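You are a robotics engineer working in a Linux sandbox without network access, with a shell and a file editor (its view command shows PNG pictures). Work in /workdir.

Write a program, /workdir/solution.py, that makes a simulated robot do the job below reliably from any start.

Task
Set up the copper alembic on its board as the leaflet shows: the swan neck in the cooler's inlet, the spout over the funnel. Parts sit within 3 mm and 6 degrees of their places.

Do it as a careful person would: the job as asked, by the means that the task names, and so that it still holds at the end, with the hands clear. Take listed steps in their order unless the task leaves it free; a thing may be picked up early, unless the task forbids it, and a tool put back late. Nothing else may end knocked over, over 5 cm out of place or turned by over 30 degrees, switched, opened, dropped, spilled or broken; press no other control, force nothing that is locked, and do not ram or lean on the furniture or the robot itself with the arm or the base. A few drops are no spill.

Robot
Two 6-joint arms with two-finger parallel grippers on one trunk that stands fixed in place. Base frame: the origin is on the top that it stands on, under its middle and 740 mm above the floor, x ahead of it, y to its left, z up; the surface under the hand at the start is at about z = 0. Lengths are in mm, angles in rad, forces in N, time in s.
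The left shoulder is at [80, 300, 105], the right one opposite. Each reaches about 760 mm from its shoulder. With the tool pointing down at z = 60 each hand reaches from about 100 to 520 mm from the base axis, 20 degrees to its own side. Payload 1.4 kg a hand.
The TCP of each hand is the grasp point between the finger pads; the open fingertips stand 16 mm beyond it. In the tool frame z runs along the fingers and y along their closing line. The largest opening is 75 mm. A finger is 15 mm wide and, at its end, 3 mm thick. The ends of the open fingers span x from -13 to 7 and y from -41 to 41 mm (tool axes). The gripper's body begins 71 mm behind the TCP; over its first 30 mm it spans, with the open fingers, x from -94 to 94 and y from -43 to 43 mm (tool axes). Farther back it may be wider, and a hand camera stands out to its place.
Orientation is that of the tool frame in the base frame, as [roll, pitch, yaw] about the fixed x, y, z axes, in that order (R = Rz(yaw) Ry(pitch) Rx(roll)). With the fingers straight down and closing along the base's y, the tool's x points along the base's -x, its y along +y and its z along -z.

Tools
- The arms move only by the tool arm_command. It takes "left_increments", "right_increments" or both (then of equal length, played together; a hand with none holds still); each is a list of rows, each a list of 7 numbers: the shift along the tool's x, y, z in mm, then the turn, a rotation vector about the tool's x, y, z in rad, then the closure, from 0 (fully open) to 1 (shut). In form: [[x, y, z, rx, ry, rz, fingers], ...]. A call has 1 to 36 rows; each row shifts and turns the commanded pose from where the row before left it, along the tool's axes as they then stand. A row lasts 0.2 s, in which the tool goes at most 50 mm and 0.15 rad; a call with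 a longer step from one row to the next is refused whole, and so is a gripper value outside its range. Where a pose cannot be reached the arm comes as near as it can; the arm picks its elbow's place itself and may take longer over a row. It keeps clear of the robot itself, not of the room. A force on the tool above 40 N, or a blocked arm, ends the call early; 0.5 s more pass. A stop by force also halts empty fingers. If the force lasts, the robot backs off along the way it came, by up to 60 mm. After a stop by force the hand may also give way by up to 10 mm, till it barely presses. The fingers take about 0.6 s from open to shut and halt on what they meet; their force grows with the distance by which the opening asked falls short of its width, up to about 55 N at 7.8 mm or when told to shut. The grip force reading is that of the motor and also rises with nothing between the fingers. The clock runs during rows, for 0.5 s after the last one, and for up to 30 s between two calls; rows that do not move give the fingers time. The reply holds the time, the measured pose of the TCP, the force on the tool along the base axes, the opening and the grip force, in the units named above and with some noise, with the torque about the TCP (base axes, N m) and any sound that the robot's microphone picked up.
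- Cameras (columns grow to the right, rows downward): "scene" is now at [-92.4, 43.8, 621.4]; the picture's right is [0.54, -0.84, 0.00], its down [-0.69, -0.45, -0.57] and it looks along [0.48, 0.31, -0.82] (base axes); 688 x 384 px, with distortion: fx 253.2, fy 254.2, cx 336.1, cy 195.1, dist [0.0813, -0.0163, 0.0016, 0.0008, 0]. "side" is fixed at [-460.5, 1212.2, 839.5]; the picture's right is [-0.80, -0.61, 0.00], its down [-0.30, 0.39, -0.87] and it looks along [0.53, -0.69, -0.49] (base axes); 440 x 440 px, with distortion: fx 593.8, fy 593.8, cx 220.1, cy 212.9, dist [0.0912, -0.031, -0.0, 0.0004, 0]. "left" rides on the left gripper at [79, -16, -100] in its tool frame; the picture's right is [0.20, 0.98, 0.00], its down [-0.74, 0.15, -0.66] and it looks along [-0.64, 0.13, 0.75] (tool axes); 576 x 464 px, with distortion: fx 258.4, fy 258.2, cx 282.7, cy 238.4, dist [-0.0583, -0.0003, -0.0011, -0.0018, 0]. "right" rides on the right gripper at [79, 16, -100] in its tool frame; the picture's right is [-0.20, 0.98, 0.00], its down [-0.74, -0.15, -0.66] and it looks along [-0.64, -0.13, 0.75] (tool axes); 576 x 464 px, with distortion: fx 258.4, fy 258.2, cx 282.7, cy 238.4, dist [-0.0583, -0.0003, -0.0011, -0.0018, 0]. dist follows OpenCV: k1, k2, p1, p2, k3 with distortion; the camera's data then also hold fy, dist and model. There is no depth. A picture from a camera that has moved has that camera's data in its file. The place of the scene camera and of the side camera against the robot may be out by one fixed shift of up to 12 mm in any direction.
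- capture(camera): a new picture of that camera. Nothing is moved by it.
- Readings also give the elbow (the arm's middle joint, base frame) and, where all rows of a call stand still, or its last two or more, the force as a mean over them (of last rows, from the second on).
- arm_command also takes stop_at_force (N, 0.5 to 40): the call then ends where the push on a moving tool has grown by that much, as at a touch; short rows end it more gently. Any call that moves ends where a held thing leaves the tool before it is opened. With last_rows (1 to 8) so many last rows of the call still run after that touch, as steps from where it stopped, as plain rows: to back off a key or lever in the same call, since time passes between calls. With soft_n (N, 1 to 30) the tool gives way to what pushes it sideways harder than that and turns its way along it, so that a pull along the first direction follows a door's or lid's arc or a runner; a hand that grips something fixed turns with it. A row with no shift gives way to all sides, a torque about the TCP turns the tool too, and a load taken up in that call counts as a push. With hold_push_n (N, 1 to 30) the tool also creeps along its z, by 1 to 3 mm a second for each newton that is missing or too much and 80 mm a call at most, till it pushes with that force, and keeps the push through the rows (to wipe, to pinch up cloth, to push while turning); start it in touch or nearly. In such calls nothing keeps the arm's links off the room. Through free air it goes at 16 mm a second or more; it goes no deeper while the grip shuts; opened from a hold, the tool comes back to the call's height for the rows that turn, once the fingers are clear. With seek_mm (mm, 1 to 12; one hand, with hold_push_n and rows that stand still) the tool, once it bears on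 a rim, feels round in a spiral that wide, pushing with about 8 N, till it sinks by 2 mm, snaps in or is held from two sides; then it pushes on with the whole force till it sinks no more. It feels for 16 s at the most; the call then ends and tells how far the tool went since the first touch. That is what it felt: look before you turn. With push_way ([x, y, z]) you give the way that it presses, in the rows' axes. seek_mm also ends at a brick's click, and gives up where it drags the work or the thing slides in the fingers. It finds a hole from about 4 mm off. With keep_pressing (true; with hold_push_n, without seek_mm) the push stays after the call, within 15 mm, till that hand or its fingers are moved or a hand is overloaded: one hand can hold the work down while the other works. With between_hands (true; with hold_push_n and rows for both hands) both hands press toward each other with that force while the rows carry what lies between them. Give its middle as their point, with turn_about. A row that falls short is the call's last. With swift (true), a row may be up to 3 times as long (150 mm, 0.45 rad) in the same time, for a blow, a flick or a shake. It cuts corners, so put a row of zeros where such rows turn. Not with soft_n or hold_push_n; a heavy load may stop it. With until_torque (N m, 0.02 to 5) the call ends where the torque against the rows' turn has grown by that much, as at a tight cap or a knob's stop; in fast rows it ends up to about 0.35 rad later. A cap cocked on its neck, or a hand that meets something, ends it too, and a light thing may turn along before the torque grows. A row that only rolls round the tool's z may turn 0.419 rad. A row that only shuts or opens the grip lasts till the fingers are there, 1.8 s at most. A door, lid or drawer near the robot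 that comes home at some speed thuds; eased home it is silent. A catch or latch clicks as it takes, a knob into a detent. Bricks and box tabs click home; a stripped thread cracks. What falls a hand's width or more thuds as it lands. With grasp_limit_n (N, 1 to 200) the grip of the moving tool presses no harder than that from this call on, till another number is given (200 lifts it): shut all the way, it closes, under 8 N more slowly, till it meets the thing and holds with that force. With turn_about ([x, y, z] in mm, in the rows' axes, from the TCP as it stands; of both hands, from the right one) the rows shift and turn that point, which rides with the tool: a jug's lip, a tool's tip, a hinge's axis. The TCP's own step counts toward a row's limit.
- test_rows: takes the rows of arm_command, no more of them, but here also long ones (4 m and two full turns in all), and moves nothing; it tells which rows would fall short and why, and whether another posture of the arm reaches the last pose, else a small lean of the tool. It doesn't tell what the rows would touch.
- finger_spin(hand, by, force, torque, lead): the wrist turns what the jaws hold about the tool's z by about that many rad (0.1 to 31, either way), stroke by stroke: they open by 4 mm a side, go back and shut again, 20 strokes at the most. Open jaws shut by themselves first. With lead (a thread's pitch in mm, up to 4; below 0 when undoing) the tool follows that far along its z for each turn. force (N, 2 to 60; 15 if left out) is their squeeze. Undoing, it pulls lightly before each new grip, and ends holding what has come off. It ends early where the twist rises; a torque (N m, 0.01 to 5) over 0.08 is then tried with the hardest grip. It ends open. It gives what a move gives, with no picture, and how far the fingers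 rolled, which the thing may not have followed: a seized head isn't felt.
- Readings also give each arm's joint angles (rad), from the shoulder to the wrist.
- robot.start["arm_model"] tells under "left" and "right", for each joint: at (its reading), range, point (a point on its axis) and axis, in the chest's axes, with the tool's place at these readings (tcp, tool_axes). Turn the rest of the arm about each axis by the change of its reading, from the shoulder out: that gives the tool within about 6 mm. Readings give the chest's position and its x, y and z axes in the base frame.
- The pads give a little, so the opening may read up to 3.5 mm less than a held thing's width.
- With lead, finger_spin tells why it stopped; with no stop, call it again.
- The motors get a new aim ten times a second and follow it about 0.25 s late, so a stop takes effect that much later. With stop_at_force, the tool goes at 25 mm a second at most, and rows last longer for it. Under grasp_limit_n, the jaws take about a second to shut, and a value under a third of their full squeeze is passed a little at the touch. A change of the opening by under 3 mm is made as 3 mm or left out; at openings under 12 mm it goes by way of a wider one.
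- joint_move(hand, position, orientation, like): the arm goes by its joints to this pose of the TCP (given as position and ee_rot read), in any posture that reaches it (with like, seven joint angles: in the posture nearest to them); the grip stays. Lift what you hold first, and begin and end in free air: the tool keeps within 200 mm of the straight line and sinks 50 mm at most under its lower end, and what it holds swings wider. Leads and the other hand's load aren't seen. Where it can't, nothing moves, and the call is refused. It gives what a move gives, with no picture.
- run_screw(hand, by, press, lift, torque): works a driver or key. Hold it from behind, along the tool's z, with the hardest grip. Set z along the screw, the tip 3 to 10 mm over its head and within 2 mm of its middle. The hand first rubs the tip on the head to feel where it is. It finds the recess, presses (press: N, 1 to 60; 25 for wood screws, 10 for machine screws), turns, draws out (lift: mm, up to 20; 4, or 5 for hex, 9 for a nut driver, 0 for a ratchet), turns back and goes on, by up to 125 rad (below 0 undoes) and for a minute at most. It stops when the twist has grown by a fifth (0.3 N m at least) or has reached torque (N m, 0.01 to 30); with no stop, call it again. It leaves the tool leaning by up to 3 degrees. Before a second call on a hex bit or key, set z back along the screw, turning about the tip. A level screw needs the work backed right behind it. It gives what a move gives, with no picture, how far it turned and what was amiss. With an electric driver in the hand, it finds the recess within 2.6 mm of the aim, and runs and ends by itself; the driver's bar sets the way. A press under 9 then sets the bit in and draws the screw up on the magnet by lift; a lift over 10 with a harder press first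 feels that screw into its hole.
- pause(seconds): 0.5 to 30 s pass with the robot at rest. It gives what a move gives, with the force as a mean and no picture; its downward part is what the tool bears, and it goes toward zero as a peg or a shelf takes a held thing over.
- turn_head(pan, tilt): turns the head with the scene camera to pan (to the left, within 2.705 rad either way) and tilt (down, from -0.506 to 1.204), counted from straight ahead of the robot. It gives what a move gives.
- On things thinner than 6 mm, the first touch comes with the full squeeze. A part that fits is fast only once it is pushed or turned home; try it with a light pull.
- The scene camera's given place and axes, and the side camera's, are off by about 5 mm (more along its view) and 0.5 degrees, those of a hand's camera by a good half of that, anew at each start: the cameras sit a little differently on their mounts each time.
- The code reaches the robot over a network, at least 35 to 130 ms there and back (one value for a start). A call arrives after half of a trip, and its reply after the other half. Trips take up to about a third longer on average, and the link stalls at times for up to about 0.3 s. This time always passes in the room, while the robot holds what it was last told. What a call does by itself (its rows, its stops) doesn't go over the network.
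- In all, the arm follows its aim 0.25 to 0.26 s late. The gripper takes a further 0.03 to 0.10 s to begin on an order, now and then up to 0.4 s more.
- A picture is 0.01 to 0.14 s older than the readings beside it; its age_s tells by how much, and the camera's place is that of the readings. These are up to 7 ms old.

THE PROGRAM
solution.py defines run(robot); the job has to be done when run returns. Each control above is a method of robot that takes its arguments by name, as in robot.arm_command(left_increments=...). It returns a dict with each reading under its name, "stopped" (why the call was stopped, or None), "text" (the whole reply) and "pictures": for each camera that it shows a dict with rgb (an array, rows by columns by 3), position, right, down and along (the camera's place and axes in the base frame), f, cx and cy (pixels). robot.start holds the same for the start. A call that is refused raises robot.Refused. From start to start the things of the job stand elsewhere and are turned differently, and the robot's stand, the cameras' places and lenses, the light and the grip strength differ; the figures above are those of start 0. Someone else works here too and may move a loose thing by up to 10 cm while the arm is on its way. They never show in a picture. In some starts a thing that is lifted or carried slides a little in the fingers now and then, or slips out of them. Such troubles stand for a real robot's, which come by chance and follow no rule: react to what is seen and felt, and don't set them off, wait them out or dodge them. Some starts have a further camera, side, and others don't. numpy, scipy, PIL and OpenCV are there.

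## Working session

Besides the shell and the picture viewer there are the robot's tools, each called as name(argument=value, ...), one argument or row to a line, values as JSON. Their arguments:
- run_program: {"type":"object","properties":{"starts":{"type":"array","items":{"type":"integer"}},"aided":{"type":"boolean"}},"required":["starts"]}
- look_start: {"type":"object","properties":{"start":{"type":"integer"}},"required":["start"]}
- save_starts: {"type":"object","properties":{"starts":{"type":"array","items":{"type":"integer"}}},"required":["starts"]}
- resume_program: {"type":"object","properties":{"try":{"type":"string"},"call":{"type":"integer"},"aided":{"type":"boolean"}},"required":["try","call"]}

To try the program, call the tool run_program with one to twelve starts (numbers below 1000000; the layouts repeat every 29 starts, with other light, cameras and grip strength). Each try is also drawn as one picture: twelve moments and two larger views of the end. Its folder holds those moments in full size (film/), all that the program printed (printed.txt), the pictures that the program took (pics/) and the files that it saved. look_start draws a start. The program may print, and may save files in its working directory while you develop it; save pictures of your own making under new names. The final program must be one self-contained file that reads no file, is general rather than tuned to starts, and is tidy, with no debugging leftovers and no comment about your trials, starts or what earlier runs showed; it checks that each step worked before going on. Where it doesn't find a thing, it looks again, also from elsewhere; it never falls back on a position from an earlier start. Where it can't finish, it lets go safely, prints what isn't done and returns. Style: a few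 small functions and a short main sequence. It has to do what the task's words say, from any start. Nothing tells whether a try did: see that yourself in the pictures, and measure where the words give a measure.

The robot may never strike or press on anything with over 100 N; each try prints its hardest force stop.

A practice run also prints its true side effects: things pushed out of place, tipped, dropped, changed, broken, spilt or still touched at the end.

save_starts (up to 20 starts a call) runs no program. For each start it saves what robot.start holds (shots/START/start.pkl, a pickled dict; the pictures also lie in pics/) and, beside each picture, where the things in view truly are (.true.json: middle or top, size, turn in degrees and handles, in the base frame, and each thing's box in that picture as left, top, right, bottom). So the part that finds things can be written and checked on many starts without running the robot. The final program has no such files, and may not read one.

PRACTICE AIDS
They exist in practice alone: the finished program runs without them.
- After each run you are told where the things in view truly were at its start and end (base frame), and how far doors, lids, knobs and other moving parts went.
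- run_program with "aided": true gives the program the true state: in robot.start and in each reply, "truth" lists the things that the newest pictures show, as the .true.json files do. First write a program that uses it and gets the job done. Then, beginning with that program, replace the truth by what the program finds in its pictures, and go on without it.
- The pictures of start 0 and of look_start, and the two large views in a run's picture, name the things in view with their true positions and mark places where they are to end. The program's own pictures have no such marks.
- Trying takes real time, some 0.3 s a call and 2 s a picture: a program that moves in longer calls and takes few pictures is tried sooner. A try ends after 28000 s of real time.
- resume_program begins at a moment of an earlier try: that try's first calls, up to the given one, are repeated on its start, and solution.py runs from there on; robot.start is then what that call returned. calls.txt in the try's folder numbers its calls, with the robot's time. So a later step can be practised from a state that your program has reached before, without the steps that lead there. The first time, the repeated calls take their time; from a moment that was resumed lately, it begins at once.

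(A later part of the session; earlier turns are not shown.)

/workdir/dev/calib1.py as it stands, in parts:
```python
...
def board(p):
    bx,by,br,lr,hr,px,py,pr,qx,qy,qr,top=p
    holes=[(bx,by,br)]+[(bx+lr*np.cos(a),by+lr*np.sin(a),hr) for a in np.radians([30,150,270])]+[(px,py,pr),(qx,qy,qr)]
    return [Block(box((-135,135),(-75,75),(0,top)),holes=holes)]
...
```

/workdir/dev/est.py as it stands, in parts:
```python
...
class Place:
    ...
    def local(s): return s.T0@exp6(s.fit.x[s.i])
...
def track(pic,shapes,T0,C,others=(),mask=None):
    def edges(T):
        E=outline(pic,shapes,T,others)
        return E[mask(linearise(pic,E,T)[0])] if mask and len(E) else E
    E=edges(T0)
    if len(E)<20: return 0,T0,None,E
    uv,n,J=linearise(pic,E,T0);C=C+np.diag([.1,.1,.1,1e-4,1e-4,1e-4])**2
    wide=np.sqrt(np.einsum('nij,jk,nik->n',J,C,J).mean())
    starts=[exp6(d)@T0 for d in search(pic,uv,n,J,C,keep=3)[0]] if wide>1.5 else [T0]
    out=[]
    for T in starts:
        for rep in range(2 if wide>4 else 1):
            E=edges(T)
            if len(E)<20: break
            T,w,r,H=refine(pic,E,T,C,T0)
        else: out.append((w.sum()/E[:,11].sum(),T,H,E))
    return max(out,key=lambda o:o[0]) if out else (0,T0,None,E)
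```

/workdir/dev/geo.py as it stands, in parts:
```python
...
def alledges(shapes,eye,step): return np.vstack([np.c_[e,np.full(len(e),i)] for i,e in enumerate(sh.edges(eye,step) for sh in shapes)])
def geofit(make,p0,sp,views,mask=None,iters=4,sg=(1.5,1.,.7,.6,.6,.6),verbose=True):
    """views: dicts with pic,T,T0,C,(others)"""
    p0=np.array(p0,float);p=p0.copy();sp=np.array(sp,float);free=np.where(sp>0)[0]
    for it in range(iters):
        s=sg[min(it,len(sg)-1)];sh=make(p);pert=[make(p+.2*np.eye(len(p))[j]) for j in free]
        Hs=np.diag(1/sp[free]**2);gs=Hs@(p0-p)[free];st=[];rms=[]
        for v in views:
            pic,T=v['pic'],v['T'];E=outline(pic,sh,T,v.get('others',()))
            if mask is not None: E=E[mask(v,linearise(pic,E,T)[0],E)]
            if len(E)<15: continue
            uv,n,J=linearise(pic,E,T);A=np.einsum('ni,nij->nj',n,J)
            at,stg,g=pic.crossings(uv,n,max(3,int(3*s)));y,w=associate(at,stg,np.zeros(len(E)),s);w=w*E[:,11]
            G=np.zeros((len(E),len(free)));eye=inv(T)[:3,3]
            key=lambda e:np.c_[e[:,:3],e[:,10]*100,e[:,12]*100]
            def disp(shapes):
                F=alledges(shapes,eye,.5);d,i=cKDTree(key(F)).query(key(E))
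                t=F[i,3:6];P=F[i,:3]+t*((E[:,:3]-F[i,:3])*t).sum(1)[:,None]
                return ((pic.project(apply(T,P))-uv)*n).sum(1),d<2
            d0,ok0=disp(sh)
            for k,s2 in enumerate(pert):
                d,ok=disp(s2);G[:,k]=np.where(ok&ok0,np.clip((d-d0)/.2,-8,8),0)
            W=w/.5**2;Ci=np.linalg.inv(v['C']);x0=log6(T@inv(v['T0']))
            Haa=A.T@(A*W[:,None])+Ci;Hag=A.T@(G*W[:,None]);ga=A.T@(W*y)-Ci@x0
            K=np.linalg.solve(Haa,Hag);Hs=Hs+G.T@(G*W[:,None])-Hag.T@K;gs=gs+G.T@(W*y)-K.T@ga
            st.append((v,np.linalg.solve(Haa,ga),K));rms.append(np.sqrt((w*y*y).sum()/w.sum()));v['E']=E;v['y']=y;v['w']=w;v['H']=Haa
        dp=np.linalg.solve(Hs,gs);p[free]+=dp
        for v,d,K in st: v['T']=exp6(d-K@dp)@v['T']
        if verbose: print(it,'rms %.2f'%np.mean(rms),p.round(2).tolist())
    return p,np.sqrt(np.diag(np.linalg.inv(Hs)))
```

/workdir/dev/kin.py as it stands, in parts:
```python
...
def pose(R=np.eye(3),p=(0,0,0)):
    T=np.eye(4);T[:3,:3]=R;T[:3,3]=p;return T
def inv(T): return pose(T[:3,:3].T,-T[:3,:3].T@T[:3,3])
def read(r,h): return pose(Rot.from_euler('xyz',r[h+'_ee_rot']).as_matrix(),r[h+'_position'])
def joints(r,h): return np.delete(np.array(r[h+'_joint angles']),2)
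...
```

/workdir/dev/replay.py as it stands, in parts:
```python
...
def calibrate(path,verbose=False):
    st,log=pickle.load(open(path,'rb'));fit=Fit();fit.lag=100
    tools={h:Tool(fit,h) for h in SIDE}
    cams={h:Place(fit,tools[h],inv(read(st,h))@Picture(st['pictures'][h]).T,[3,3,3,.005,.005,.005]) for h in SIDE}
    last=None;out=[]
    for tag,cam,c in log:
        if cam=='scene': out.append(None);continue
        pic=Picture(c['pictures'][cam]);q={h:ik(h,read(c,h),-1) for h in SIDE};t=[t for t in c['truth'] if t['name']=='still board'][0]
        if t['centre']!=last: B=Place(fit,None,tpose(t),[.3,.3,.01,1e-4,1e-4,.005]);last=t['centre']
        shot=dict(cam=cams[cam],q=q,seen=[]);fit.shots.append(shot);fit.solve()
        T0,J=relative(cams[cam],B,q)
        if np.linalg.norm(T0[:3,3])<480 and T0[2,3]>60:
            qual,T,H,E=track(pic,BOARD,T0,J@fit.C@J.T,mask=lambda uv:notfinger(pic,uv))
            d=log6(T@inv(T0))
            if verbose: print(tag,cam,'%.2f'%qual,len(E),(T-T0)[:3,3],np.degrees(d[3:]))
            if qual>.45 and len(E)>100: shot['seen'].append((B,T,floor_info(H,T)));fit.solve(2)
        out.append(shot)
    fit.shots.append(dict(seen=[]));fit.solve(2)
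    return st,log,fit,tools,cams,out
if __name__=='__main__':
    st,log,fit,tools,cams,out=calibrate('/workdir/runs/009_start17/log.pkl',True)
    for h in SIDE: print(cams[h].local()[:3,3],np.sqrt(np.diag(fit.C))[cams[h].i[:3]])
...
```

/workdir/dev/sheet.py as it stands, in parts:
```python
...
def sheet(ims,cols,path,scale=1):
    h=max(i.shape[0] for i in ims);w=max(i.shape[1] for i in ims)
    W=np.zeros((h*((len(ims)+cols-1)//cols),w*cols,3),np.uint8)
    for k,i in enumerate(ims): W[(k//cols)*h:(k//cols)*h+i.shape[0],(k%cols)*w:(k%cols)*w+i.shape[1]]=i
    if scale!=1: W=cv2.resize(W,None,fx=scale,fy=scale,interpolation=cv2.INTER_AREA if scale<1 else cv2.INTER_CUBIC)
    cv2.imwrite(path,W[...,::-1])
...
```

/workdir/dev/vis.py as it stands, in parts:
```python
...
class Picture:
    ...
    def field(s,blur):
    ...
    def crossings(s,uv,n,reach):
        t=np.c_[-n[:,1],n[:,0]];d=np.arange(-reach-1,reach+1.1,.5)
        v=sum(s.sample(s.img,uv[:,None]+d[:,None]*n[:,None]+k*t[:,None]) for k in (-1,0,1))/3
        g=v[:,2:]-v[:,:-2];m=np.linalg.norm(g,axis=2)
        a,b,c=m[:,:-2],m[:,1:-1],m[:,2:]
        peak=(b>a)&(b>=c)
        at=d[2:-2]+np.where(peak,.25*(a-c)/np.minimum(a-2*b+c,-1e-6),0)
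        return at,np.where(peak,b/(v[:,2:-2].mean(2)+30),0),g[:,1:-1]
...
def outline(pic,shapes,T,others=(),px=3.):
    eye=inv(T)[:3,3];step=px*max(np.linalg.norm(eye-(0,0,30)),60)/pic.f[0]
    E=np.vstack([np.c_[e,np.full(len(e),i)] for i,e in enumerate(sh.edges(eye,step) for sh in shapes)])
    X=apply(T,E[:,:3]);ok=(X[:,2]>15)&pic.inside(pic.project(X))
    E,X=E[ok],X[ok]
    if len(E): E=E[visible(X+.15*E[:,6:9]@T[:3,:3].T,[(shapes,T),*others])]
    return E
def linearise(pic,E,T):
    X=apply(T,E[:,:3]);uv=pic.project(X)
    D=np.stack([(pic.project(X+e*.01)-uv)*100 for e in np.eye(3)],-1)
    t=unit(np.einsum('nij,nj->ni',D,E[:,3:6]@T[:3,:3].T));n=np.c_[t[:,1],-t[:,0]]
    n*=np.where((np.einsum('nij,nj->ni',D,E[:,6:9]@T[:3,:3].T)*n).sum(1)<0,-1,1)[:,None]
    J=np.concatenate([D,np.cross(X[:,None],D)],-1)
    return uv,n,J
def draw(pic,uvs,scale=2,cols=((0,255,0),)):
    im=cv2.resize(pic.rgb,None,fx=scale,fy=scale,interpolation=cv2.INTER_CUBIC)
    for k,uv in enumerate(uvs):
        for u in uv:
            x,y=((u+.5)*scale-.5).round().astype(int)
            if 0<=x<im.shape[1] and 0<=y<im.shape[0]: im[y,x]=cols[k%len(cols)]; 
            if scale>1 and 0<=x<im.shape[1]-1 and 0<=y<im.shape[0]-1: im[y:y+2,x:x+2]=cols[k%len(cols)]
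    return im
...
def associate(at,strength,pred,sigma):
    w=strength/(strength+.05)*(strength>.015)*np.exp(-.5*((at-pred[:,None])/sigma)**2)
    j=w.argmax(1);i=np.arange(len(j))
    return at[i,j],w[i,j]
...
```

View /tmp/a.png

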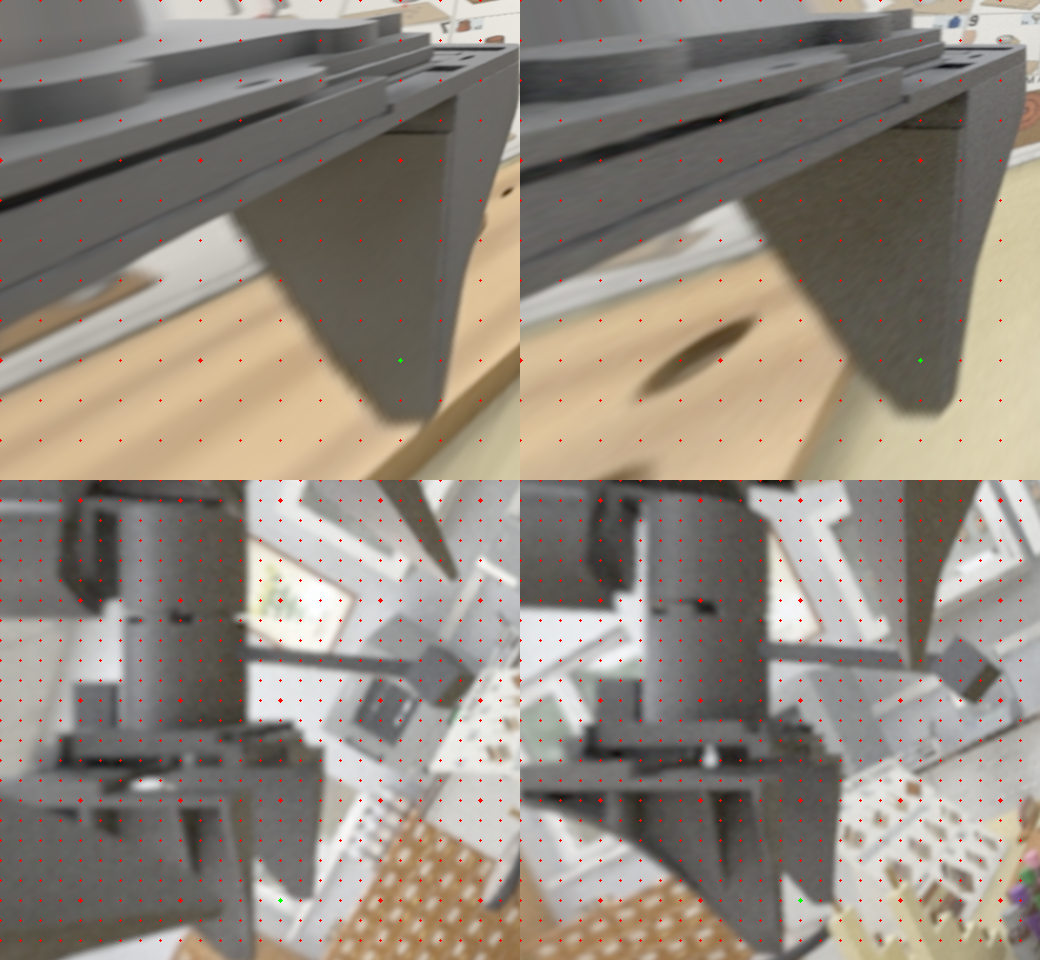

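```bash
cd /workdir/dev; cat > fing.py <<'E'
from replay import *; from geo import *
class Fing(Block):
    def edges(s,eye,step):
        E=super().edges(eye,step/1.5)
        return E[(E[:,9]==1)&((np.abs(E[:,5])>.3)|(E[:,2]>12))&(E[:,2]>-45)]
def fingers(p,w):
    zt,zk,n0,f0,t0,n1,f1,t1,g1,n2,f2,t2,g2,g0,gf=p
    secs=[(zt,n0,f0,t0,g0,g0),(zk,n1,f1,t1,g1,g1),(-52,n2,f2,t2,g2,gf)]
    out=[]
    for k in (1,-1):
        C=[[(n,k*(w/2+g),z),(n,k*(w/2+t),z),(f,k*(w/2+gg),z),(f+(n-f)*.3,k*(w/2+gg+2.5),z)] for z,n,f,t,g,gg in secs]
        out+=[Fing(C[0]+C[1]),Fing(C[1]+C[2])]
    return out
p0=np.array([15,-8,6,-5,2.5,8,-21,7,.5,10,-52,22,3,0,3.])
if __name__=='__main__':
    st,log,fit,tools,cams,out=calibrate('/workdir/runs/009_start17/log.pkl')
    views=[]
    for tag,cam,c in log:
        if tag=='fingers':
            T=inv(cams[cam].local());views.append(dict(pic=Picture(c['pictures'][cam]),T=T,T0=T,C=np.diag([.7,.7,.7,.001,.001,.001])**2,w0=c[cam+'_width']))
    # residual-based fit over a shared mount per camera
    from scipy.optimize import least_squares
    p=p0.copy();dm=np.zeros((2,3))
    for sg in (4,3,2,1.5,1,.8,.6):
        data=[]
        for k,v in enumerate(views):
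            T=v['T0']@pose(p=dm[k//5]);sh=fingers(p,v['w0']);E=outline(v['pic'],sh,T);uv,n,J=linearise(v['pic'],E,T)
            at,stg,g=v['pic'].crossings(uv,n,int(3*sg)+1);stg=stg*(g.sum(2)>0);y,w=associate(at,stg,np.zeros(len(E)),sg);data.append((E,uv+n*y[:,None],n,w))
        def f(x):
            o=[]
            for k,(v,(E,m,n,w)) in enumerate(zip(views,data)):
                T=v['T0']@pose(p=x[15:].reshape(2,3)[k//5]);F=alledges(fingers(x[:15],v['w0']),inv(T)[:3,3],.3);uv,nn,J=linearise(v['pic'],F,T)
                d,i=cKDTree(np.c_[uv,nn*20]).query(np.c_[m,n*20]);o.append(((uv[i]-m)*nn[i]).sum(1)*np.sqrt(w)/.5)
            return np.r_[np.concatenate(o),(x[:15]-p0)/np.r_[1,3,2,2,1,2,3,2,1,2,4,4,2,.1,2],x[15:]/.8]
        x=np.r_[p,dm.ravel()];r=f(x);Jm=np.array([(f(x+e*.1)-r)*10 for e in np.eye(21)]).T;Jm[:-21]=np.clip(Jm[:-21],-12,12)
        x=x-np.linalg.lstsq(Jm,r,rcond=None)[0];p,dm=x[:15],x[15:].reshape(2,3);print(sg,r[:-21].std()*.5,p,dm.ravel())
    ims=[]
    for k in (0,3,5,7):
        v=views[k];T=v['T0']@pose(p=dm[k//5]);E=outline(v['pic'],fingers(p,v['w0']),T);ims.append(draw(v['pic'],[linearise(v['pic'],E,T)[0]])[340:760,100:1000])
    sheet(ims,2,'/tmp/a.png',.8)
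E
export OMP_NUM_THREADS=1 OPENBLAS_NUM_THREADS=1; time python3 fing.py
```

```text
4 1.7883920346324709 [ 14.52 -11.84   7.02  -4.66   2.45   8.2  -27.66   6.8    0.73  10.04 -57.84  21.67   1.99   0.03   3.31] [ 0.14 -0.38  0.61 -0.64  0.05 -1.11]
3 1.0022220008543554 [ 14.11 -13.06   7.59  -4.55   2.32   8.39 -28.37   6.65   0.67   8.67 -61.5   22.59  -0.41  -0.12   3.27] [ 0.48 -0.49  0.51 -1.24  0.3  -1.29]
2 0.5118421378193638 [ 13.78 -13.33   7.77  -4.47   2.24   8.48 -27.87   6.6    0.57   8.54 -62.18  22.62  -1.17  -0.2    3.02] [ 0.56 -0.52  0.49 -1.25  0.4  -1.32]
1.5 0.4296200818578674 [ 13.73 -13.36   7.81  -4.54   2.24   8.46 -27.75   6.61   0.56   8.56 -62.73  22.61  -1.51  -0.21   3.08] [ 0.56 -0.53  0.5  -1.25  0.4  -1.31]
1 0.3581703189485062 [ 13.79 -13.28   7.77  -4.6    2.3    8.43 -27.71   6.62   0.57   8.49 -63.24  22.69  -1.75  -0.18   3.18] [ 0.53 -0.51  0.54 -1.28  0.38 -1.27]
0.8 0.31257825506200737 [ 13.87 -13.08   7.68  -4.65   2.39   8.34 -27.59   6.65   0.59   8.41 -63.55  22.77  -1.83  -0.15   3.26] [ 0.5  -0.49  0.62 -1.31  0.35 -1.21]
0.6 0.2485865461417536 [ 14.12 -12.6    7.52  -4.74   2.55   8.03 -27.44   6.82   0.64   8.21 -63.94  23.02  -1.93  -0.07   3.37] [ 0.43 -0.44  0.72 -1.37  0.3  -1.13]
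real	0m23.399s
user	0m23.361s
sys	0m0.340s
```

View /tmp/a.png

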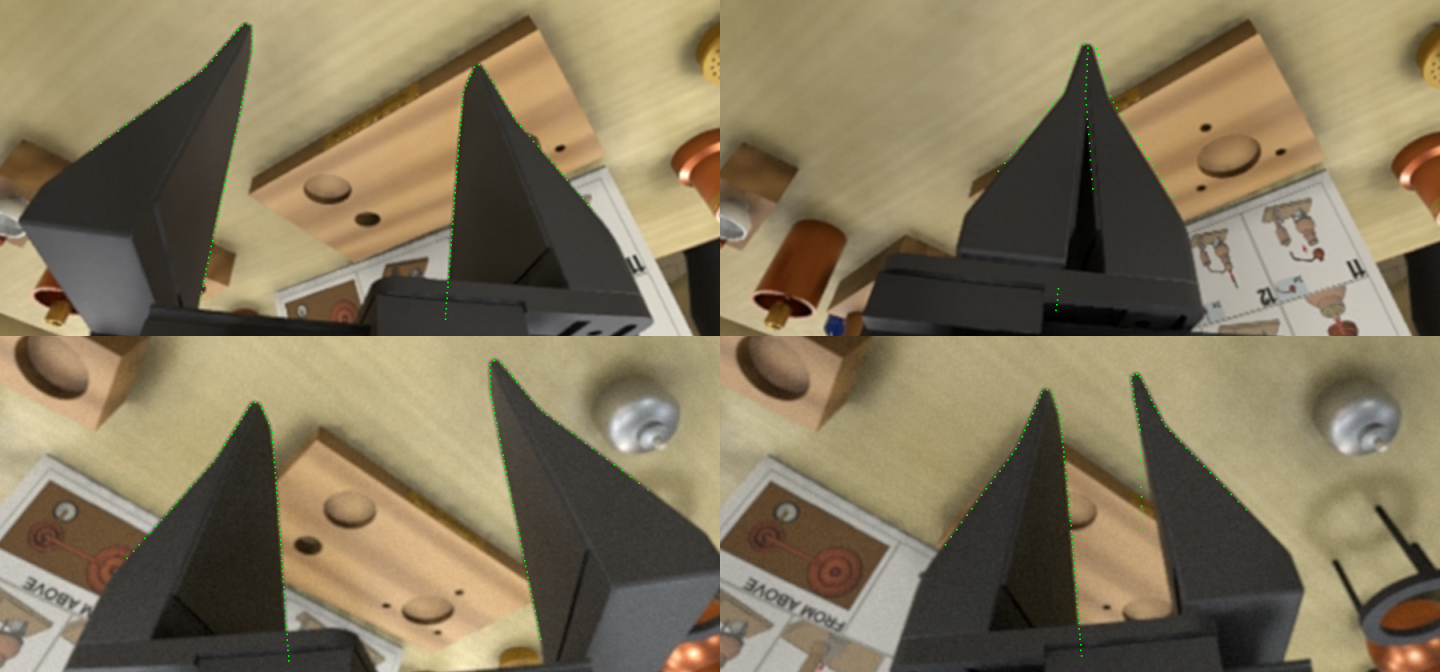

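```bash
mkdir -p /workdir/src; cd /workdir/src; cat > 01_math.py <<'E'
"""Assembles the copper alembic on its board.

The arms are calibrated against the board by their hand cameras, every part is found and followed by fitting
its shape to the edges in the pictures, and each is steered into its seat by sight, in the leaflet's order.
Lengths are in mm and angles in rad; poses are 4 x 4 matrices.
"""
from dataclasses import dataclass, field
from functools import cache, cached_property

import cv2
import numpy as np
from scipy.linalg import block_diag
from scipy.ndimage import map_coordinates
from scipy.spatial import ConvexHull
from scipy.spatial.transform import Rotation

RANDOM = np.random.default_rng(0)


class Trouble(Exception):
    """A step that did not work."""


# ---------------------------------------------------------------- poses

def norm(v):
    return np.linalg.norm(v, axis=-1)


def unit(v):
    return v / (norm(v)[..., None] + 1e-12)


def wrap(angle, period=2 * np.pi):
    return (angle + period / 2) % period - period / 2


def pose(rotation=np.eye(3), position=(0, 0, 0)):
    T = np.eye(4)
    T[:3, :3], T[:3, 3] = rotation, position
    return T


def shift(x=0., y=0., z=0.):
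    return pose(position=(x, y, z))


def spin(axis, angle):
    """The turn about 'x', 'y' or 'z'; an array of angles gives an array of poses."""
    j, k = {'x': (1, 2), 'y': (2, 0), 'z': (0, 1)}[axis]
    T = np.tile(np.eye(4), np.shape(angle) + (1, 1))
    T[..., j, j] = T[..., k, k] = np.cos(angle)
    T[..., k, j], T[..., j, k] = np.sin(angle), -np.sin(angle)
    return T


def inv(T):
    return np.linalg.inv(T)


def apply(T, points):
    return np.asarray(points) @ np.swapaxes(T[..., :3, :3], -1, -2) + (T[:3, 3] if T.ndim == 2 else T[..., None, :3, 3])


def to_pose(twist):
    return pose(Rotation.from_rotvec(twist[3:]).as_matrix(), twist[:3])


def to_twist(T):
    return np.r_[T[:3, 3], Rotation.from_matrix(T[:3, :3]).as_rotvec()]


def adjoint(T):
    A = block_diag(T[:3, :3], T[:3, :3])
    A[:3, 3:] = np.cross(T[:3, 3], T[:3, :3].T).T
    return A


def heading(T):
    return np.arctan2(T[1, 0], T[0, 0])


def lean(T):
    return np.arccos(np.clip(T[2, 2], -1, 1))


def between(A, B, count):
    """Poses on the straight way from A to B, without A."""
    twist = to_twist(inv(A) @ B)
    return np.array([A @ to_pose(twist * k / count) for k in range(1, count + 1)])


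E
cat > 02_shapes.py <<'E'
# ---------------------------------------------------------------- shapes
# A shape gives the signed distance of points from it, points on its skin, and the edges that an eye sees on it.

POINT, TANGENT, OUTWARD, RIM, LABEL, WEIGHT, SHAPE = slice(0, 3), slice(3, 6), slice(6, 9), 9, 10, 11, 12


def spread(a, b, step):
    count = max(1, round(norm(b - a) / step))
    return a + np.outer((np.arange(count) + .5) / count, b - a)


def spokes(radius, step):
    angle = np.linspace(0, 2 * np.pi, max(8, int(2 * np.pi * radius / step)), endpoint=False)
    return np.c_[np.cos(angle), np.sin(angle), 0 * angle]


def line_distance(points, line):
    start, run = line[:-1], np.diff(line, axis=0)
    offset = points[..., None, :] - start
    share = np.clip((offset * run).sum(-1) / (run * run).sum(-1), 0, 1)
    return norm(offset - share[..., None] * run).min(-1)


def straight_edge(a, b, outward, rim, label, eye, step):
    tangent = unit(b - a)
    seen = max(norm(np.cross(tangent, unit(eye - a))), .05)
    points = spread(a, b, step / seen)
    rest = np.r_[tangent, outward, rim, label, min(1, norm(b - a) * seen / step)]
    return np.c_[points, np.tile(rest, (len(points), 1))]


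def round_edge(points, spoke, outward, rim, label):
    ones = np.ones(len(points))
    return np.c_[points, spoke[:, [1, 0, 2]] * (-1, 1, 0), outward, rim * ones, label * ones, ones]


class Lathe:
    """A solid of revolution about z. Its profile of (r, z) runs outwards along the bottom, up, and back."""

    def __init__(self, tone, profile):
        self.tone, self.profile = tone, np.array(profile, float)
        self.normals = unit(np.diff(self.profile, axis=0))[:, ::-1] * (1, -1)
        self.low, self.high = np.array([0, self.profile[:, 1].min() - 4]), self.profile.max(0) + 4

    @cached_property
    def table(self):
        grid = np.stack(np.meshgrid(*[np.arange(a, b + 1, .5) for a, b in zip(self.low, self.high)], indexing='ij'), -1)
        r, z, inside = grid[..., 0], grid[..., 1] + 1e-6, False
        for a, b in zip(self.profile, np.roll(self.profile, -1, 0)):
            if a[1] != b[1]:
                inside ^= ((a[1] > z) != (b[1] > z)) & (r < a[0] + (z - a[1]) * (b[0] - a[0]) / (b[1] - a[1]))
        return line_distance(grid, self.profile) * np.where(inside, -1, 1)

    def distance(self, points):
        flat = np.stack([np.hypot(points[..., 0], points[..., 1]), points[..., 2]], -1)
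        near = np.clip(flat, self.low, self.high)
        inner = map_coordinates(self.table, np.moveaxis((near - self.low) * 2, -1, 0), order=1)
        outer = norm(flat - near)
        return np.where(outer > 0, np.maximum(outer + 4, np.hypot(inner, outer)), inner)

    def skin(self, step):
        along = np.r_[0, np.cumsum(norm(np.diff(self.profile, axis=0)))]
        marks = np.arange(step / 2, along[-1], step)
        rings = zip(*[np.interp(marks, along, column) for column in self.profile.T])
        return np.vstack([spokes(r, step) * r + (0, 0, z) for r, z in rings])

    def edges(self, eye, step):
        found = []
        for i, (r, z) in enumerate(self.profile[1:-1]):
            spoke, (m, n) = spokes(r, step), self.normals[i:i + 2]
            points, below, above = spoke * r + (0, 0, z), spoke * m[0] + (0, 0, m[1]), spoke * n[0] + (0, 0, n[1])
            front = [((eye - points) * normal).sum(1) > 0 for normal in (below, above)]
            rim = (front[0] != front[1]) & (m[0] * n[1] > m[1] * n[0])
            crease = front[0] & front[1] & (m @ n < .8)
            found.append(round_edge(points, spoke, unit(below + above), rim, 2 * i + 1)[rim | crease])
        for i, (a, b, n) in enumerate(zip(self.profile, self.profile[1:], self.normals)):
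            cosine = (a[0] - n[1] * (eye[2] - a[1]) / n[0]) / (norm(eye[:2]) + 1e-6) if n[0] > .05 else 1
            for sign in (1, -1) if abs(cosine) < 1 else ():
                angle = np.arctan2(eye[1], eye[0]) + sign * np.arccos(cosine)
                lifted = [np.array([r * np.cos(angle), r * np.sin(angle), z]) for r, z in (a, b, n)]
                found.append(straight_edge(*lifted, 1, 2 * i, eye, step))
        return np.vstack(found)


class Pipe:
    """A round rod along a line of points."""

    def __init__(self, tone, radius, line):
        self.tone, self.radius, self.line = tone, radius, np.array(line, float)

    def distance(self, points):
        return line_distance(points, self.line) - self.radius

    def skin(self, step):
        middle = np.vstack([spread(a, b, step) for a, b in zip(self.line, self.line[1:])] + [self.line[-1:]])
        return np.vstack([middle + side * self.radius for side in np.r_[np.eye(3)[:2], -np.eye(3)[:2]]])

    def edges(self, eye, step):
        found = []
        for i, (a, b) in enumerate(zip(self.line, self.line[1:])):
            tangent = unit(b - a)
            toward = eye - a - (eye - a) @ tangent * tangent
            cosine = min(1, self.radius / norm(toward))
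            for sign in (1, -1):
                n = cosine * unit(toward) + sign * np.sqrt(1 - cosine ** 2) * np.cross(tangent, unit(toward))
                found.append(straight_edge(a + self.radius * n, b + self.radius * n, n, 1, i, eye, step))
        return np.vstack(found)


class Block:
    """The convex hull of some corners, with round holes (x, y, radius, depth) in its top."""

    def __init__(self, tone, corners, holes=()):
        hull = ConvexHull(corners)
        self.tone, self.holes, self.corners, self.top = tone, holes, hull.points, hull.points[:, 2].max()
        self.planes, normal = np.unique(hull.equations.round(6), axis=0), hull.equations[:, :3]
        self.lines = [(*hull.points[np.delete(hull.simplices[i], k)], normal[i], normal[j])
                      for i, neighbours in enumerate(hull.neighbors) for k, j in enumerate(neighbours)
                      if i < j and normal[i] @ normal[j] < .999]

    def distance(self, points):
        distance = (points @ self.planes[:, :3].T + self.planes[:, 3]).max(-1)
        for x, y, radius, depth in self.holes:
            distance = np.maximum(distance, np.minimum(radius - norm(points[..., :2] - (x, y)), points[..., 2] - self.top + depth))
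        return distance

    def skin(self, step):
        low, high = self.corners.min(0), self.corners.max(0)
        grid = np.stack(np.meshgrid(*[np.linspace(a, b, int((b - a) / step) + 2) for a, b in zip(low, high)]), -1).reshape(-1, 3)
        return grid[np.abs(self.distance(grid)) < .5]

    def edges(self, eye, step):
        found = [np.zeros((0, SHAPE))]
        for i, (a, b, m, n) in enumerate(self.lines):
            fronts = int((eye - a) @ m > 0) + int((eye - a) @ n > 0)
            if fronts:
                found.append(straight_edge(a, b, unit(m + n), fronts == 1, i, eye, 1.5 * step))
        for i, (x, y, radius, _) in enumerate(self.holes if eye[2] > self.top else ()):
            spoke = spokes(radius, step)
            found.append(round_edge(spoke * radius + (x, y, self.top), spoke, unit((0, 0, 1) - spoke), 0, 100 + i))
        return np.vstack(found)


def box(xs, ys, zs):
    return [(x, y, z) for x in xs for y in ys for z in zs]


class Body:
    """Shapes that move together."""

    def __init__(self, *shapes):
        self.shapes = shapes

    @cached_property
    def bounds(self):
        points = np.vstack([shape.corners if isinstance(shape, Block) else shape.skin(2) for shape in self.shapes])
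        return points.min(0) - 1, points.max(0) + 1

    @cached_property
    def middle(self):
        return sum(self.bounds) / 2

    @cached_property
    def skin(self):
        return np.vstack([shape.skin(9) for shape in self.shapes])

    def distance(self, points, within=50):
        """Signed distances, exact only up to `within`."""
        distance = norm(points - np.clip(points, *self.bounds))
        near = distance <= within
        if near.any():
            distance[near] = np.min([shape.distance(points[near]) for shape in self.shapes], axis=0)
        return distance

    def edges(self, eye, step):
        found = [shape.edges(eye, step) for shape in self.shapes]
        return np.vstack([np.c_[edges, np.full(len(edges), i)] for i, edges in enumerate(found)])


E
cat > 04_kin.py <<'E'
# ---------------------------------------------------------------- the robot's build

SIDE = {'left': 1, 'right': -1}
LOWEST = np.array([-2.583, -1.535, .035, -1.535, .035, -2.059])
HIGHEST = np.array([3.019, 2.059, 3.054, 1.535, 3.106, 2.059])
PARKED = np.array([0, -.7, 1.3, .9, np.pi / 2, 0])
UPPER_ARM, FOREARM, FOREARM_BEND, WRIST, HAND, HAND_OFFSET = 264., 245., 60., 74., 166.3, 44.
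OPENING = 75.


def links(hand, q):
    """The frames of the six links, the tool last, for joint angles of any leading shape."""
    side, q = SIDE[hand], np.moveaxis(np.asarray(q), -1, 0)
    frames = [shift(60, 300 * side, 105) @ spin('z', -side * q[0])]
    for step in (shift(x=20) @ spin('y', q[1]), shift(z=UPPER_ARM) @ spin('y', q[2]),
                 shift(-FOREARM_BEND, 0, FOREARM) @ spin('y', q[3]),
                 shift(z=WRIST) @ spin('x', side * (np.pi / 2 - q[4])),
                 spin('z', -side * q[5]) @ shift(HAND_OFFSET, 0, HAND)):
        frames.append(frames[-1] @ step)
    return np.array(frames)


def joint_angles(hand, T):
    """The joint angles for tool poses of any leading shape; the elbow is out of range where they are too far."""
    side = SIDE[hand]
    x, y, z = np.moveaxis((T @ (-HAND_OFFSET, 0, -HAND, 1))[..., :3] - (60, 300 * side, 105), -1, 0)
    yaw = np.arctan2(y, x)
    R = spin('z', -yaw) @ T
    pitch = (np.arctan2(R[..., 0, 2], R[..., 2, 2]) + 1) % (2 * np.pi) - 1
    swing = -np.arcsin(np.clip(R[..., 1, 2], -1, 1))
    R = spin('x', -swing) @ spin('y', -pitch) @ R
    out, up = np.hypot(x, y) - 20 - WRIST * np.sin(pitch), z - WRIST * np.cos(pitch)
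    length = np.hypot(FOREARM, FOREARM_BEND)
    cosine = (out ** 2 + up ** 2 - UPPER_ARM ** 2 - length ** 2) / (2 * UPPER_ARM * length)
    bend = np.arccos(np.clip(cosine, -1, 1))
    shoulder = np.arctan2(out, up) - np.arctan2(length * np.sin(bend), UPPER_ARM + length * np.cos(bend))
    elbow = np.where(np.abs(cosine) < .975, bend + np.arctan2(FOREARM_BEND, FOREARM), -1)
    return np.stack([-side * yaw, shoulder, elbow, pitch - shoulder - elbow, np.pi / 2 - side * swing,
                     -side * np.arctan2(R[..., 1, 0], R[..., 0, 0])], -1)


def slack(q):
    """How far the joints are from their ends."""
    return np.minimum(q - LOWEST, HIGHEST - q).min(-1)


def aim(azimuth, tilt):
    """The tool's turn with its fingers tilted from straight down toward the azimuth, closing level."""
    return spin('z', azimuth) @ spin('y', np.pi - tilt)


def weight_torques(hand, frames):
    """The arm's own weight as torques on joints 2 to 5, in N m."""
    masses = [(1, (0, 0, 130), 1.5), (2, (-50, 0, 120), 1.), (3, (0, 0, 60), .8), (5, (-44, 0, -110), .8)]
    axes = [frames[1][..., :3, 1], frames[2][..., :3, 1], frames[3][..., :3, 1], -SIDE[hand] * frames[4][..., :3, 0]]
    torques = np.zeros(frames.shape[1:-2] + (4,))
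    for link, centre, mass in masses:
        for j, axis in enumerate(axes[:link]):
            arm = (frames[link] @ (*centre, 1))[..., :3] - frames[j + 1][..., :3, 3]
            torques[..., j] += .00981 * mass * (arm[..., 0] * axis[..., 1] - arm[..., 1] * axis[..., 0])
    return torques


@cache
def fingers(width):
    """Both fingers at this opening, from cross sections (z, near x, far x, thickness, gap)."""
    sections = [(14.2, 7.5, -4.7, 2.5, 0), (-12.6, 8, -27.4, 6.8, .6), (-52, 8.2, -63.5, 23, 2.5)]
    blocks = []
    for side in (1, -1):
        cuts = [[(x, side * (width / 2 + y), z) for x, y in ((near, gap), (near, thick), (far, gap), (.7 * far + .3 * near, gap + 2.5))]
                for z, near, far, thick, gap in sections]
        blocks += [Block('dark', cuts[0] + cuts[1]), Block('dark', cuts[1] + cuts[2])]
    return Body(*blocks)


PALM = Body(Block('dark', box((-96, 12), (-64, 64), (-90, -52))))


def beads(a, b, radius, step):
    a, b = np.array(a, float), np.array(b, float)
    points = np.linspace(a, b, int(norm(b - a) / step) + 2)
    return np.c_[points, np.full(len(points), radius)]


ARM_BALLS = {1: beads((0, 0, 110), (0, 0, 264), 46, 50),
             2: np.vstack([beads((-60, 0, 0), (-60, 0, 245), 42, 45)]),
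             3: np.array([(-62, 0, 74, 44), (0, 0, 74, 40)], float)}


@cache
def hand_balls(hand, width):
    """Balls (x, y, z, radius) in the tool's frame that cover the hand and its camera."""
    balls = [beads((-44, 0, -170), (-44, 0, -100), 34, 25), beads((-20, 0, -122), (65, -16 * SIDE[hand], -114), 9, 15),
             [(82, -16 * SIDE[hand], -112, 22)]]
    balls += [beads((x, -36, -78), (x, 36, -78), 18, 18) for x in (-80, -56, -32, -8)]
    for side in (1, -1):
        y = side * width / 2
        balls += [beads((x, y + side * 1.5, 13), (x2, y + side * 4, -12), 2, 4) for x, x2 in ((6, 6), (1, -10), (-3.5, -25))]
        balls += [beads((x, y + side * 4.5, -16), (x2, y + side * 13, -54), 4.5, 7) for x, x2 in ((4, 4), (-12, -30), (-26, -60))]
        balls += [beads((2, y + side * 11, -30), (2, y + side * 21, -54), 5, 8), beads((0, y + side * 14, -64), (-84, y + side * 14, -64), 12, 14)]
    return np.vstack(balls)


E
cat > 05_picture.py <<'E'
# ---------------------------------------------------------------- fitting shapes to the edges in a picture

class Picture:
    def __init__(self, data):
        axes = Rotation.from_matrix(np.c_[data['right'], data['down'], data['along']]).as_matrix()
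        self.given, self.rgb = pose(axes, data['position']), data['rgb']
        self.focal, self.centre = np.array([data['f'], data.get('fy', data['f'])]), np.array([data['cx'], data['cy']])
        self.distortion, self.size = data.get('dist', np.zeros(5)), np.array(self.rgb.shape[1::-1])
        self.image = cv2.GaussianBlur(self.rgb.astype('f4'), (0, 0), .6)
        self.blurred = {}

    def project(self, points):
        depth = np.maximum(points[..., 2], 5)
        x, y = points[..., 0] / depth, points[..., 1] / depth
        k1, k2, p1, p2, k3 = self.distortion
        rr = np.minimum(x * x + y * y, 4)
        gain = 1 + rr * (k1 + rr * (k2 + rr * k3))
        bent = [x * gain + 2 * p1 * x * y + p2 * (rr + 2 * x * x), y * gain + p1 * (rr + 2 * y * y) + 2 * p2 * x * y]
        return np.stack(bent, -1) * self.focal + self.centre

    def shows(self, points):
        pixels = self.project(points)
        return (points[..., 2] > 15) & ((pixels > 3) & (pixels < self.size - 4)).all(-1)

    @cached_property
    def grain(self):
        """The direction of the edges as (cos, sin) of twice their angle, of length 1 on a clear edge."""
        light = np.log(cv2.GaussianBlur(self.image, (0, 0), .7) + 30)
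        dx, dy = cv2.Sobel(light, -1, 1, 0) / 8, cv2.Sobel(light, -1, 0, 1) / 8
        xx, yy, xy = (dx * dx).sum(2), (dy * dy).sum(2), (dx * dy).sum(2)
        return np.dstack([xx - yy, 2 * xy]) / (xx + yy + 4e-4 + 1.5 * cv2.GaussianBlur(xx + yy, (0, 0), 2))[..., None] * 2

    def agreement(self, pixels, normals, blur):
        """How well each row of pixels lies on edges with these normals."""
        if blur not in self.blurred:
            self.blurred[blur] = cv2.GaussianBlur(self.grain, (0, 0), blur)
        wanted = np.stack([normals[..., 0] ** 2 - normals[..., 1] ** 2, 2 * normals[..., 0] * normals[..., 1]], -1).astype('f4')
        return (cv2.remap(self.blurred[blur], pixels.astype('f4'), None, cv2.INTER_LINEAR) * wanted).sum(2).mean(1)

    def crossings(self, pixels, normals, reach):
        """Where edges cross the normal through each pixel, and their contrast."""
        steps, across = np.arange(-reach - 1, reach + 1.1, .5), normals[:, None, ::-1] * (1, -1)
        line = pixels[:, None] + steps[:, None] * normals[:, None]
        colour = sum(cv2.remap(self.image, (line + k * across).astype('f4'), None, cv2.INTER_CUBIC,
                               borderMode=cv2.BORDER_REPLICATE) for k in (-1, 0, 1)) / 3
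        slope = norm(colour[:, 2:] - colour[:, :-2])
        before, here, after = slope[:, :-2], slope[:, 1:-1], slope[:, 2:]
        peak = (here > before) & (here >= after)
        where = steps[2:-2] + peak * .25 * (before - after) / np.minimum(before - 2 * here + after, -1e-6)
        return where, peak * here / (colour[:, 2:-2].mean(2) + 30)


def unhidden(points, bodies, margin=0.):
    """Which points, in the camera's frame, are not behind any of the (body, pose) pairs."""
    steps = np.minimum(np.geomspace(1.5, 330, 44), norm(points)[:, None])
    rays = points[:, None] - unit(points)[:, None] * steps[..., None]
    seen = np.ones(len(points), bool)
    for body, T in bodies:
        seen[seen] = (body.distance(apply(inv(T), rays[seen]), margin) > np.minimum(margin, steps[seen] / 20) - .12).all(1)
    return seen


def outline(picture, body, T, others=(), spacing=3.):
    """The edges of a body at pose T, in the camera's frame, that the picture should show."""
    eye = inv(T)[:3, 3]
    edges = body.edges(eye, spacing * max(norm(eye - body.middle), 60) / picture.focal[0])
    edges = edges[picture.shows(apply(T, edges[:, POINT]))]
    edges = edges[unhidden(apply(T, edges[:, POINT] + .15 * edges[:, OUTWARD]), [(body, T)])]
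    return edges[unhidden(apply(T, edges[:, POINT] + .15 * edges[:, OUTWARD]), others, 1.5)]


def linearise(picture, edges, T):
    """The edges' pixels, their outward normals, and the pixels' change with a twist of the pose."""
    points = apply(T, edges[:, POINT])
    pixels = picture.project(points)
    slope = np.stack([(picture.project(points + step / 100) - pixels) * 100 for step in np.eye(3)], -1)
    tangent, outward = [np.einsum('nij,nj->ni', slope, edges[:, k] @ T[:3, :3].T) for k in (TANGENT, OUTWARD)]
    normals = unit(tangent)[:, ::-1] * (1, -1)
    normals *= np.where((normals * outward).sum(1) < 0, -1, 1)[:, None]
    return pixels, normals, np.concatenate([slope, np.cross(points[:, None], slope)], -1)


def search(picture, pixels, normals, motion, covariance):
    """The few twists, likely under the covariance, that best lay the pixels on edges."""
    values, vectors = np.linalg.eigh(covariance)
    root = vectors * np.sqrt(np.maximum(values, 0))
    _, spans, modes = np.linalg.svd((motion @ root).reshape(-1, 6) / np.sqrt(len(pixels)), full_matrices=False)
    count = max(1, (spans > .4).sum())
    spans, basis = spans[:count], root @ modes[:count].T
    moves = (motion @ basis).reshape(-1, count).T.astype('f4')
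    tries = RANDOM.normal(size=(3000 if spans[0] > 4 else 600, count)) * 1.3
    tries[0], blur = 0, np.clip(spans[0] / 4, 1, 4)
    for keep in (20, 20, 20, 8, 5, 3):
        moved = pixels + (tries.astype('f4') @ moves).reshape(len(tries), -1, 2)
        scores = picture.agreement(moved, normals, round(2 * blur) / 2) * np.exp(-.02 * norm(tries) ** 2)
        best, rest = [], tries[np.argsort(-scores)[:400]]
        while len(rest) and len(best) < keep:
            best.append(rest[0])
            rest = rest[norm((rest - rest[0]) * spans) > 1.5 * blur]
        jitter = RANDOM.normal(size=(30, len(best), count)) * np.minimum(.8 * blur / spans, .7)
        jitter[0] = 0
        tries, blur = (best + jitter).reshape(-1, count), max(1, .7 * blur)
    return np.array(best) @ basis.T


def nearest_crossing(where, contrast, expected, tolerance):
    weights = (contrast > .015) * contrast / (contrast + .05) * np.exp(-.5 * ((where - expected[:, None]) / tolerance) ** 2)
    choice = np.arange(len(where)), weights.argmax(1)
    return where[choice], weights[choice]


@dataclass
class Match:
    """A pose in the camera's frame, the share of its edges that the picture bears out, and their information."""
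    T: np.ndarray
    quality: float = 0.
    count: float = 0.
    information: np.ndarray = None


def refine(picture, edges, T, expected, covariance):
    prior = inv(covariance)
    for tolerance in (2., 1.4, 1., .7, .6):
        pixels, normals, motion = linearise(picture, edges, T)
        slope, twist = np.einsum('ni,nij->nj', normals, motion), np.zeros(6)
        crossings, away = picture.crossings(pixels, normals, max(3, int(3 * tolerance))), to_twist(T @ inv(expected))
        for _ in range(4):
            offsets, weights = nearest_crossing(*crossings, slope @ twist, tolerance)
            weights *= edges[:, WEIGHT]
            weighted = slope.T * weights / tolerance ** 2
            twist = np.linalg.solve(weighted @ slope + prior, weighted @ offsets - prior @ away)
        T = to_pose(twist) @ T
    return Match(T, weights.sum() / edges[:, WEIGHT].sum(), edges[:, WEIGHT].sum(), weighted @ slope)


def track(picture, body, expected, covariance, others=(), usable=None):
    """Fits a body to the picture, starting from its expected pose in the camera's frame."""
    def edges_at(T):
        edges = outline(picture, body, T, others)
        return edges[usable(edges)] if usable else edges

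    edges, matches = edges_at(expected), [Match(expected)]
    if len(edges) < 12:
        return matches[0]
    covariance = covariance + np.diag([.1] * 3 + [1e-4] * 3) ** 2
    pixels, normals, motion = linearise(picture, edges, expected)
    doubt = np.sqrt(np.einsum('nij,jk,nik->n', motion, covariance, motion).mean())
    for twist in search(picture, pixels, normals, motion, covariance) if doubt > 1.2 else [np.zeros(6)]:
        match = Match(to_pose(twist) @ expected)
        for _ in range(2 if doubt > 4 else 1):
            edges = edges_at(match.T) if doubt > 1.2 else edges
            match = refine(picture, edges, match.T, expected, covariance) if len(edges) >= 12 else Match(expected)
        matches.append(match)
    return max(matches, key=lambda match: match.quality)


E
cat > 06_fit.py <<'E'
# ---------------------------------------------------------------- one estimate of the arms' errors and all poses

UNKNOWNS = 900
PLAY = np.array([.0012, .001, .001, .002, .002, .003])
ARM_DOUBT = np.r_[6, 3, 3, .008, .016, .016, .025, .012, .016, .05, .03, .07, .001, .001, .004, .005, [.005] * 6]


@dataclass
class Shot:
    """A picture, the joint readings beside it, and the (place, pose, information) of what was seen in it."""
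    camera: object
    joints: dict
    picture: Picture
    sightings: list = field(default_factory=list)

    def relative(self, place):
        """A place's pose in the camera's frame, and how it changes with the unknowns."""
        (camera, camera_slope), (T, slope) = self.camera.chain(self.joints), place.chain(self.joints)
        return inv(camera) @ T, adjoint(inv(camera)) @ (slope - camera_slope)


class Estimate:
    """Least squares over all sightings. The joints' play is an unknown of the newest shot alone."""

    def __init__(self):
        self.x, self.doubt, self.used = np.zeros(UNKNOWNS), np.ones(UNKNOWNS), 0
        self.covariance, self.shots = np.eye(UNKNOWNS), []
        self.old_matrix, self.old_vector = np.zeros((UNKNOWNS, UNKNOWNS)), np.zeros(UNKNOWNS)
        self.play = self.add(PLAY)

    def add(self, doubt):
        index = np.arange(self.used, self.used + len(doubt))
        if index[-1] >= UNKNOWNS:
            raise Trouble('too many attempts')
        self.used, self.doubt[index], self.covariance[index, index] = index[-1] + 1, doubt, np.square(doubt)
        return index

    def accumulate(self, shot, matrix, vector):
        if not shot.sightings:
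            return
        chains = [shot.relative(place) for place, _, _ in shot.sightings]
        slope, weight = np.vstack([slope for _, slope in chains]), block_diag(*[seen[2] for seen in shot.sightings])
        target = np.concatenate([to_twist(seen[1] @ inv(T)) for seen, (T, _) in zip(shot.sightings, chains)]) + slope @ self.x
        if shot is not self.shots[-1]:
            gain = weight @ slope[:, self.play]
            weight = weight - gain @ np.linalg.solve(np.diag(PLAY ** -2) + slope[:, self.play].T @ gain, gain.T)
            slope[:, self.play] = 0
        active = np.flatnonzero(slope.any(0))
        matrix[np.ix_(active, active)] += slope[:, active].T @ weight @ slope[:, active]
        vector[active] += slope[:, active].T @ weight @ target

    def solve(self):
        while len(self.shots) > 14:
            self.accumulate(self.shots.pop(0), self.old_matrix, self.old_vector)
        n = self.used
        matrix, vector = self.old_matrix[:n, :n] + np.diag(self.doubt[:n] ** -2), self.old_vector[:n].copy()
        for shot in self.shots:
            self.accumulate(shot, matrix, vector)
        self.covariance[:n, :n] = inv(matrix)
        self.x[:n] = self.covariance[:n, :n] @ vector


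class Place:
    """A pose on a parent (None for the table), known to within a doubt for each of its shifts and turns."""

    def __init__(self, estimate, parent, T, doubt, pivot=(0, 0, 0)):
        self.estimate, self.parent, self.index = estimate, parent, estimate.add(doubt)
        self.start, self.back = T @ shift(*pivot), inv(shift(*pivot))

    def local(self):
        return self.start @ to_pose(self.estimate.x[self.index]) @ self.back

    def chain(self, joints):
        P, slope = self.parent.chain(joints) if self.parent else (np.eye(4), np.zeros((6, UNKNOWNS)))
        slope[:, self.index] += adjoint(P @ self.start @ shift(*self.estimate.x[self.index[:3]]))
        return P @ self.local(), slope


class Tool:
    """An arm's true kinematics: its foot's pose and its joints' offsets, flex and scale are unknowns."""

    def __init__(self, estimate, hand):
        self.estimate, self.hand, self.index, self.foot = estimate, hand, estimate.add(ARM_DOUBT), shift(60, 300 * SIDE[hand])

    def base(self):
        return self.foot @ to_pose(self.estimate.x[self.index[:6]]) @ inv(self.foot)

    def bending(self, q):
        torques = weight_torques(self.hand, links(self.hand, q))[..., None, :]
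        spans = (q - (0, .5, 1.3, 1, 1.57, 0))[..., None, :]
        return np.concatenate([np.eye(6) + 0 * spans, np.eye(6)[:, 1:5] * torques, np.eye(6) * spans], -1)

    def error(self, q):
        return self.bending(q) @ self.estimate.x[self.index[6:]] + self.estimate.x[self.estimate.play]

    def frames(self, q):
        return self.base() @ links(self.hand, q + self.error(q))

    def readings(self, T):
        """The joint readings at which the tool is truly at T."""
        true = joint_angles(self.hand, inv(self.base()) @ T)
        return true - self.error(true - self.error(true))

    def chain(self, joints):
        q, sign = joints[self.hand], -SIDE[self.hand]
        frames = self.frames(q)
        axes = frames[range(6), :3, (2, 1, 1, 1, 0, 2)] * np.c_[[sign, 1, 1, 1, sign, sign]]
        twists = np.c_[np.cross(frames[[0, 1, 2, 3, 4, 4], :3, 3], axes), axes].T
        slope = np.zeros((6, UNKNOWNS))
        slope[:, self.index], slope[:, self.estimate.play] = np.c_[adjoint(self.foot), twists @ self.bending(q)], twists
        return frames[5], slope


def tempered(match, body):
    """A match's information, less what the errors of the shape's model take from it."""
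    centre = match.T @ shift(*body.middle)
    ray = np.r_[centre[:3, 3], 0, 0, 0]
    floor = adjoint(centre) @ np.diag([.15] * 3 + [.002] * 3) ** 2 @ adjoint(centre).T + np.outer(ray, ray) * .003 ** 2
    information = np.linalg.solve(np.eye(6) + match.information @ floor, match.information)
    return (information + information.T) / 2


E
```

```text
(no output)
```

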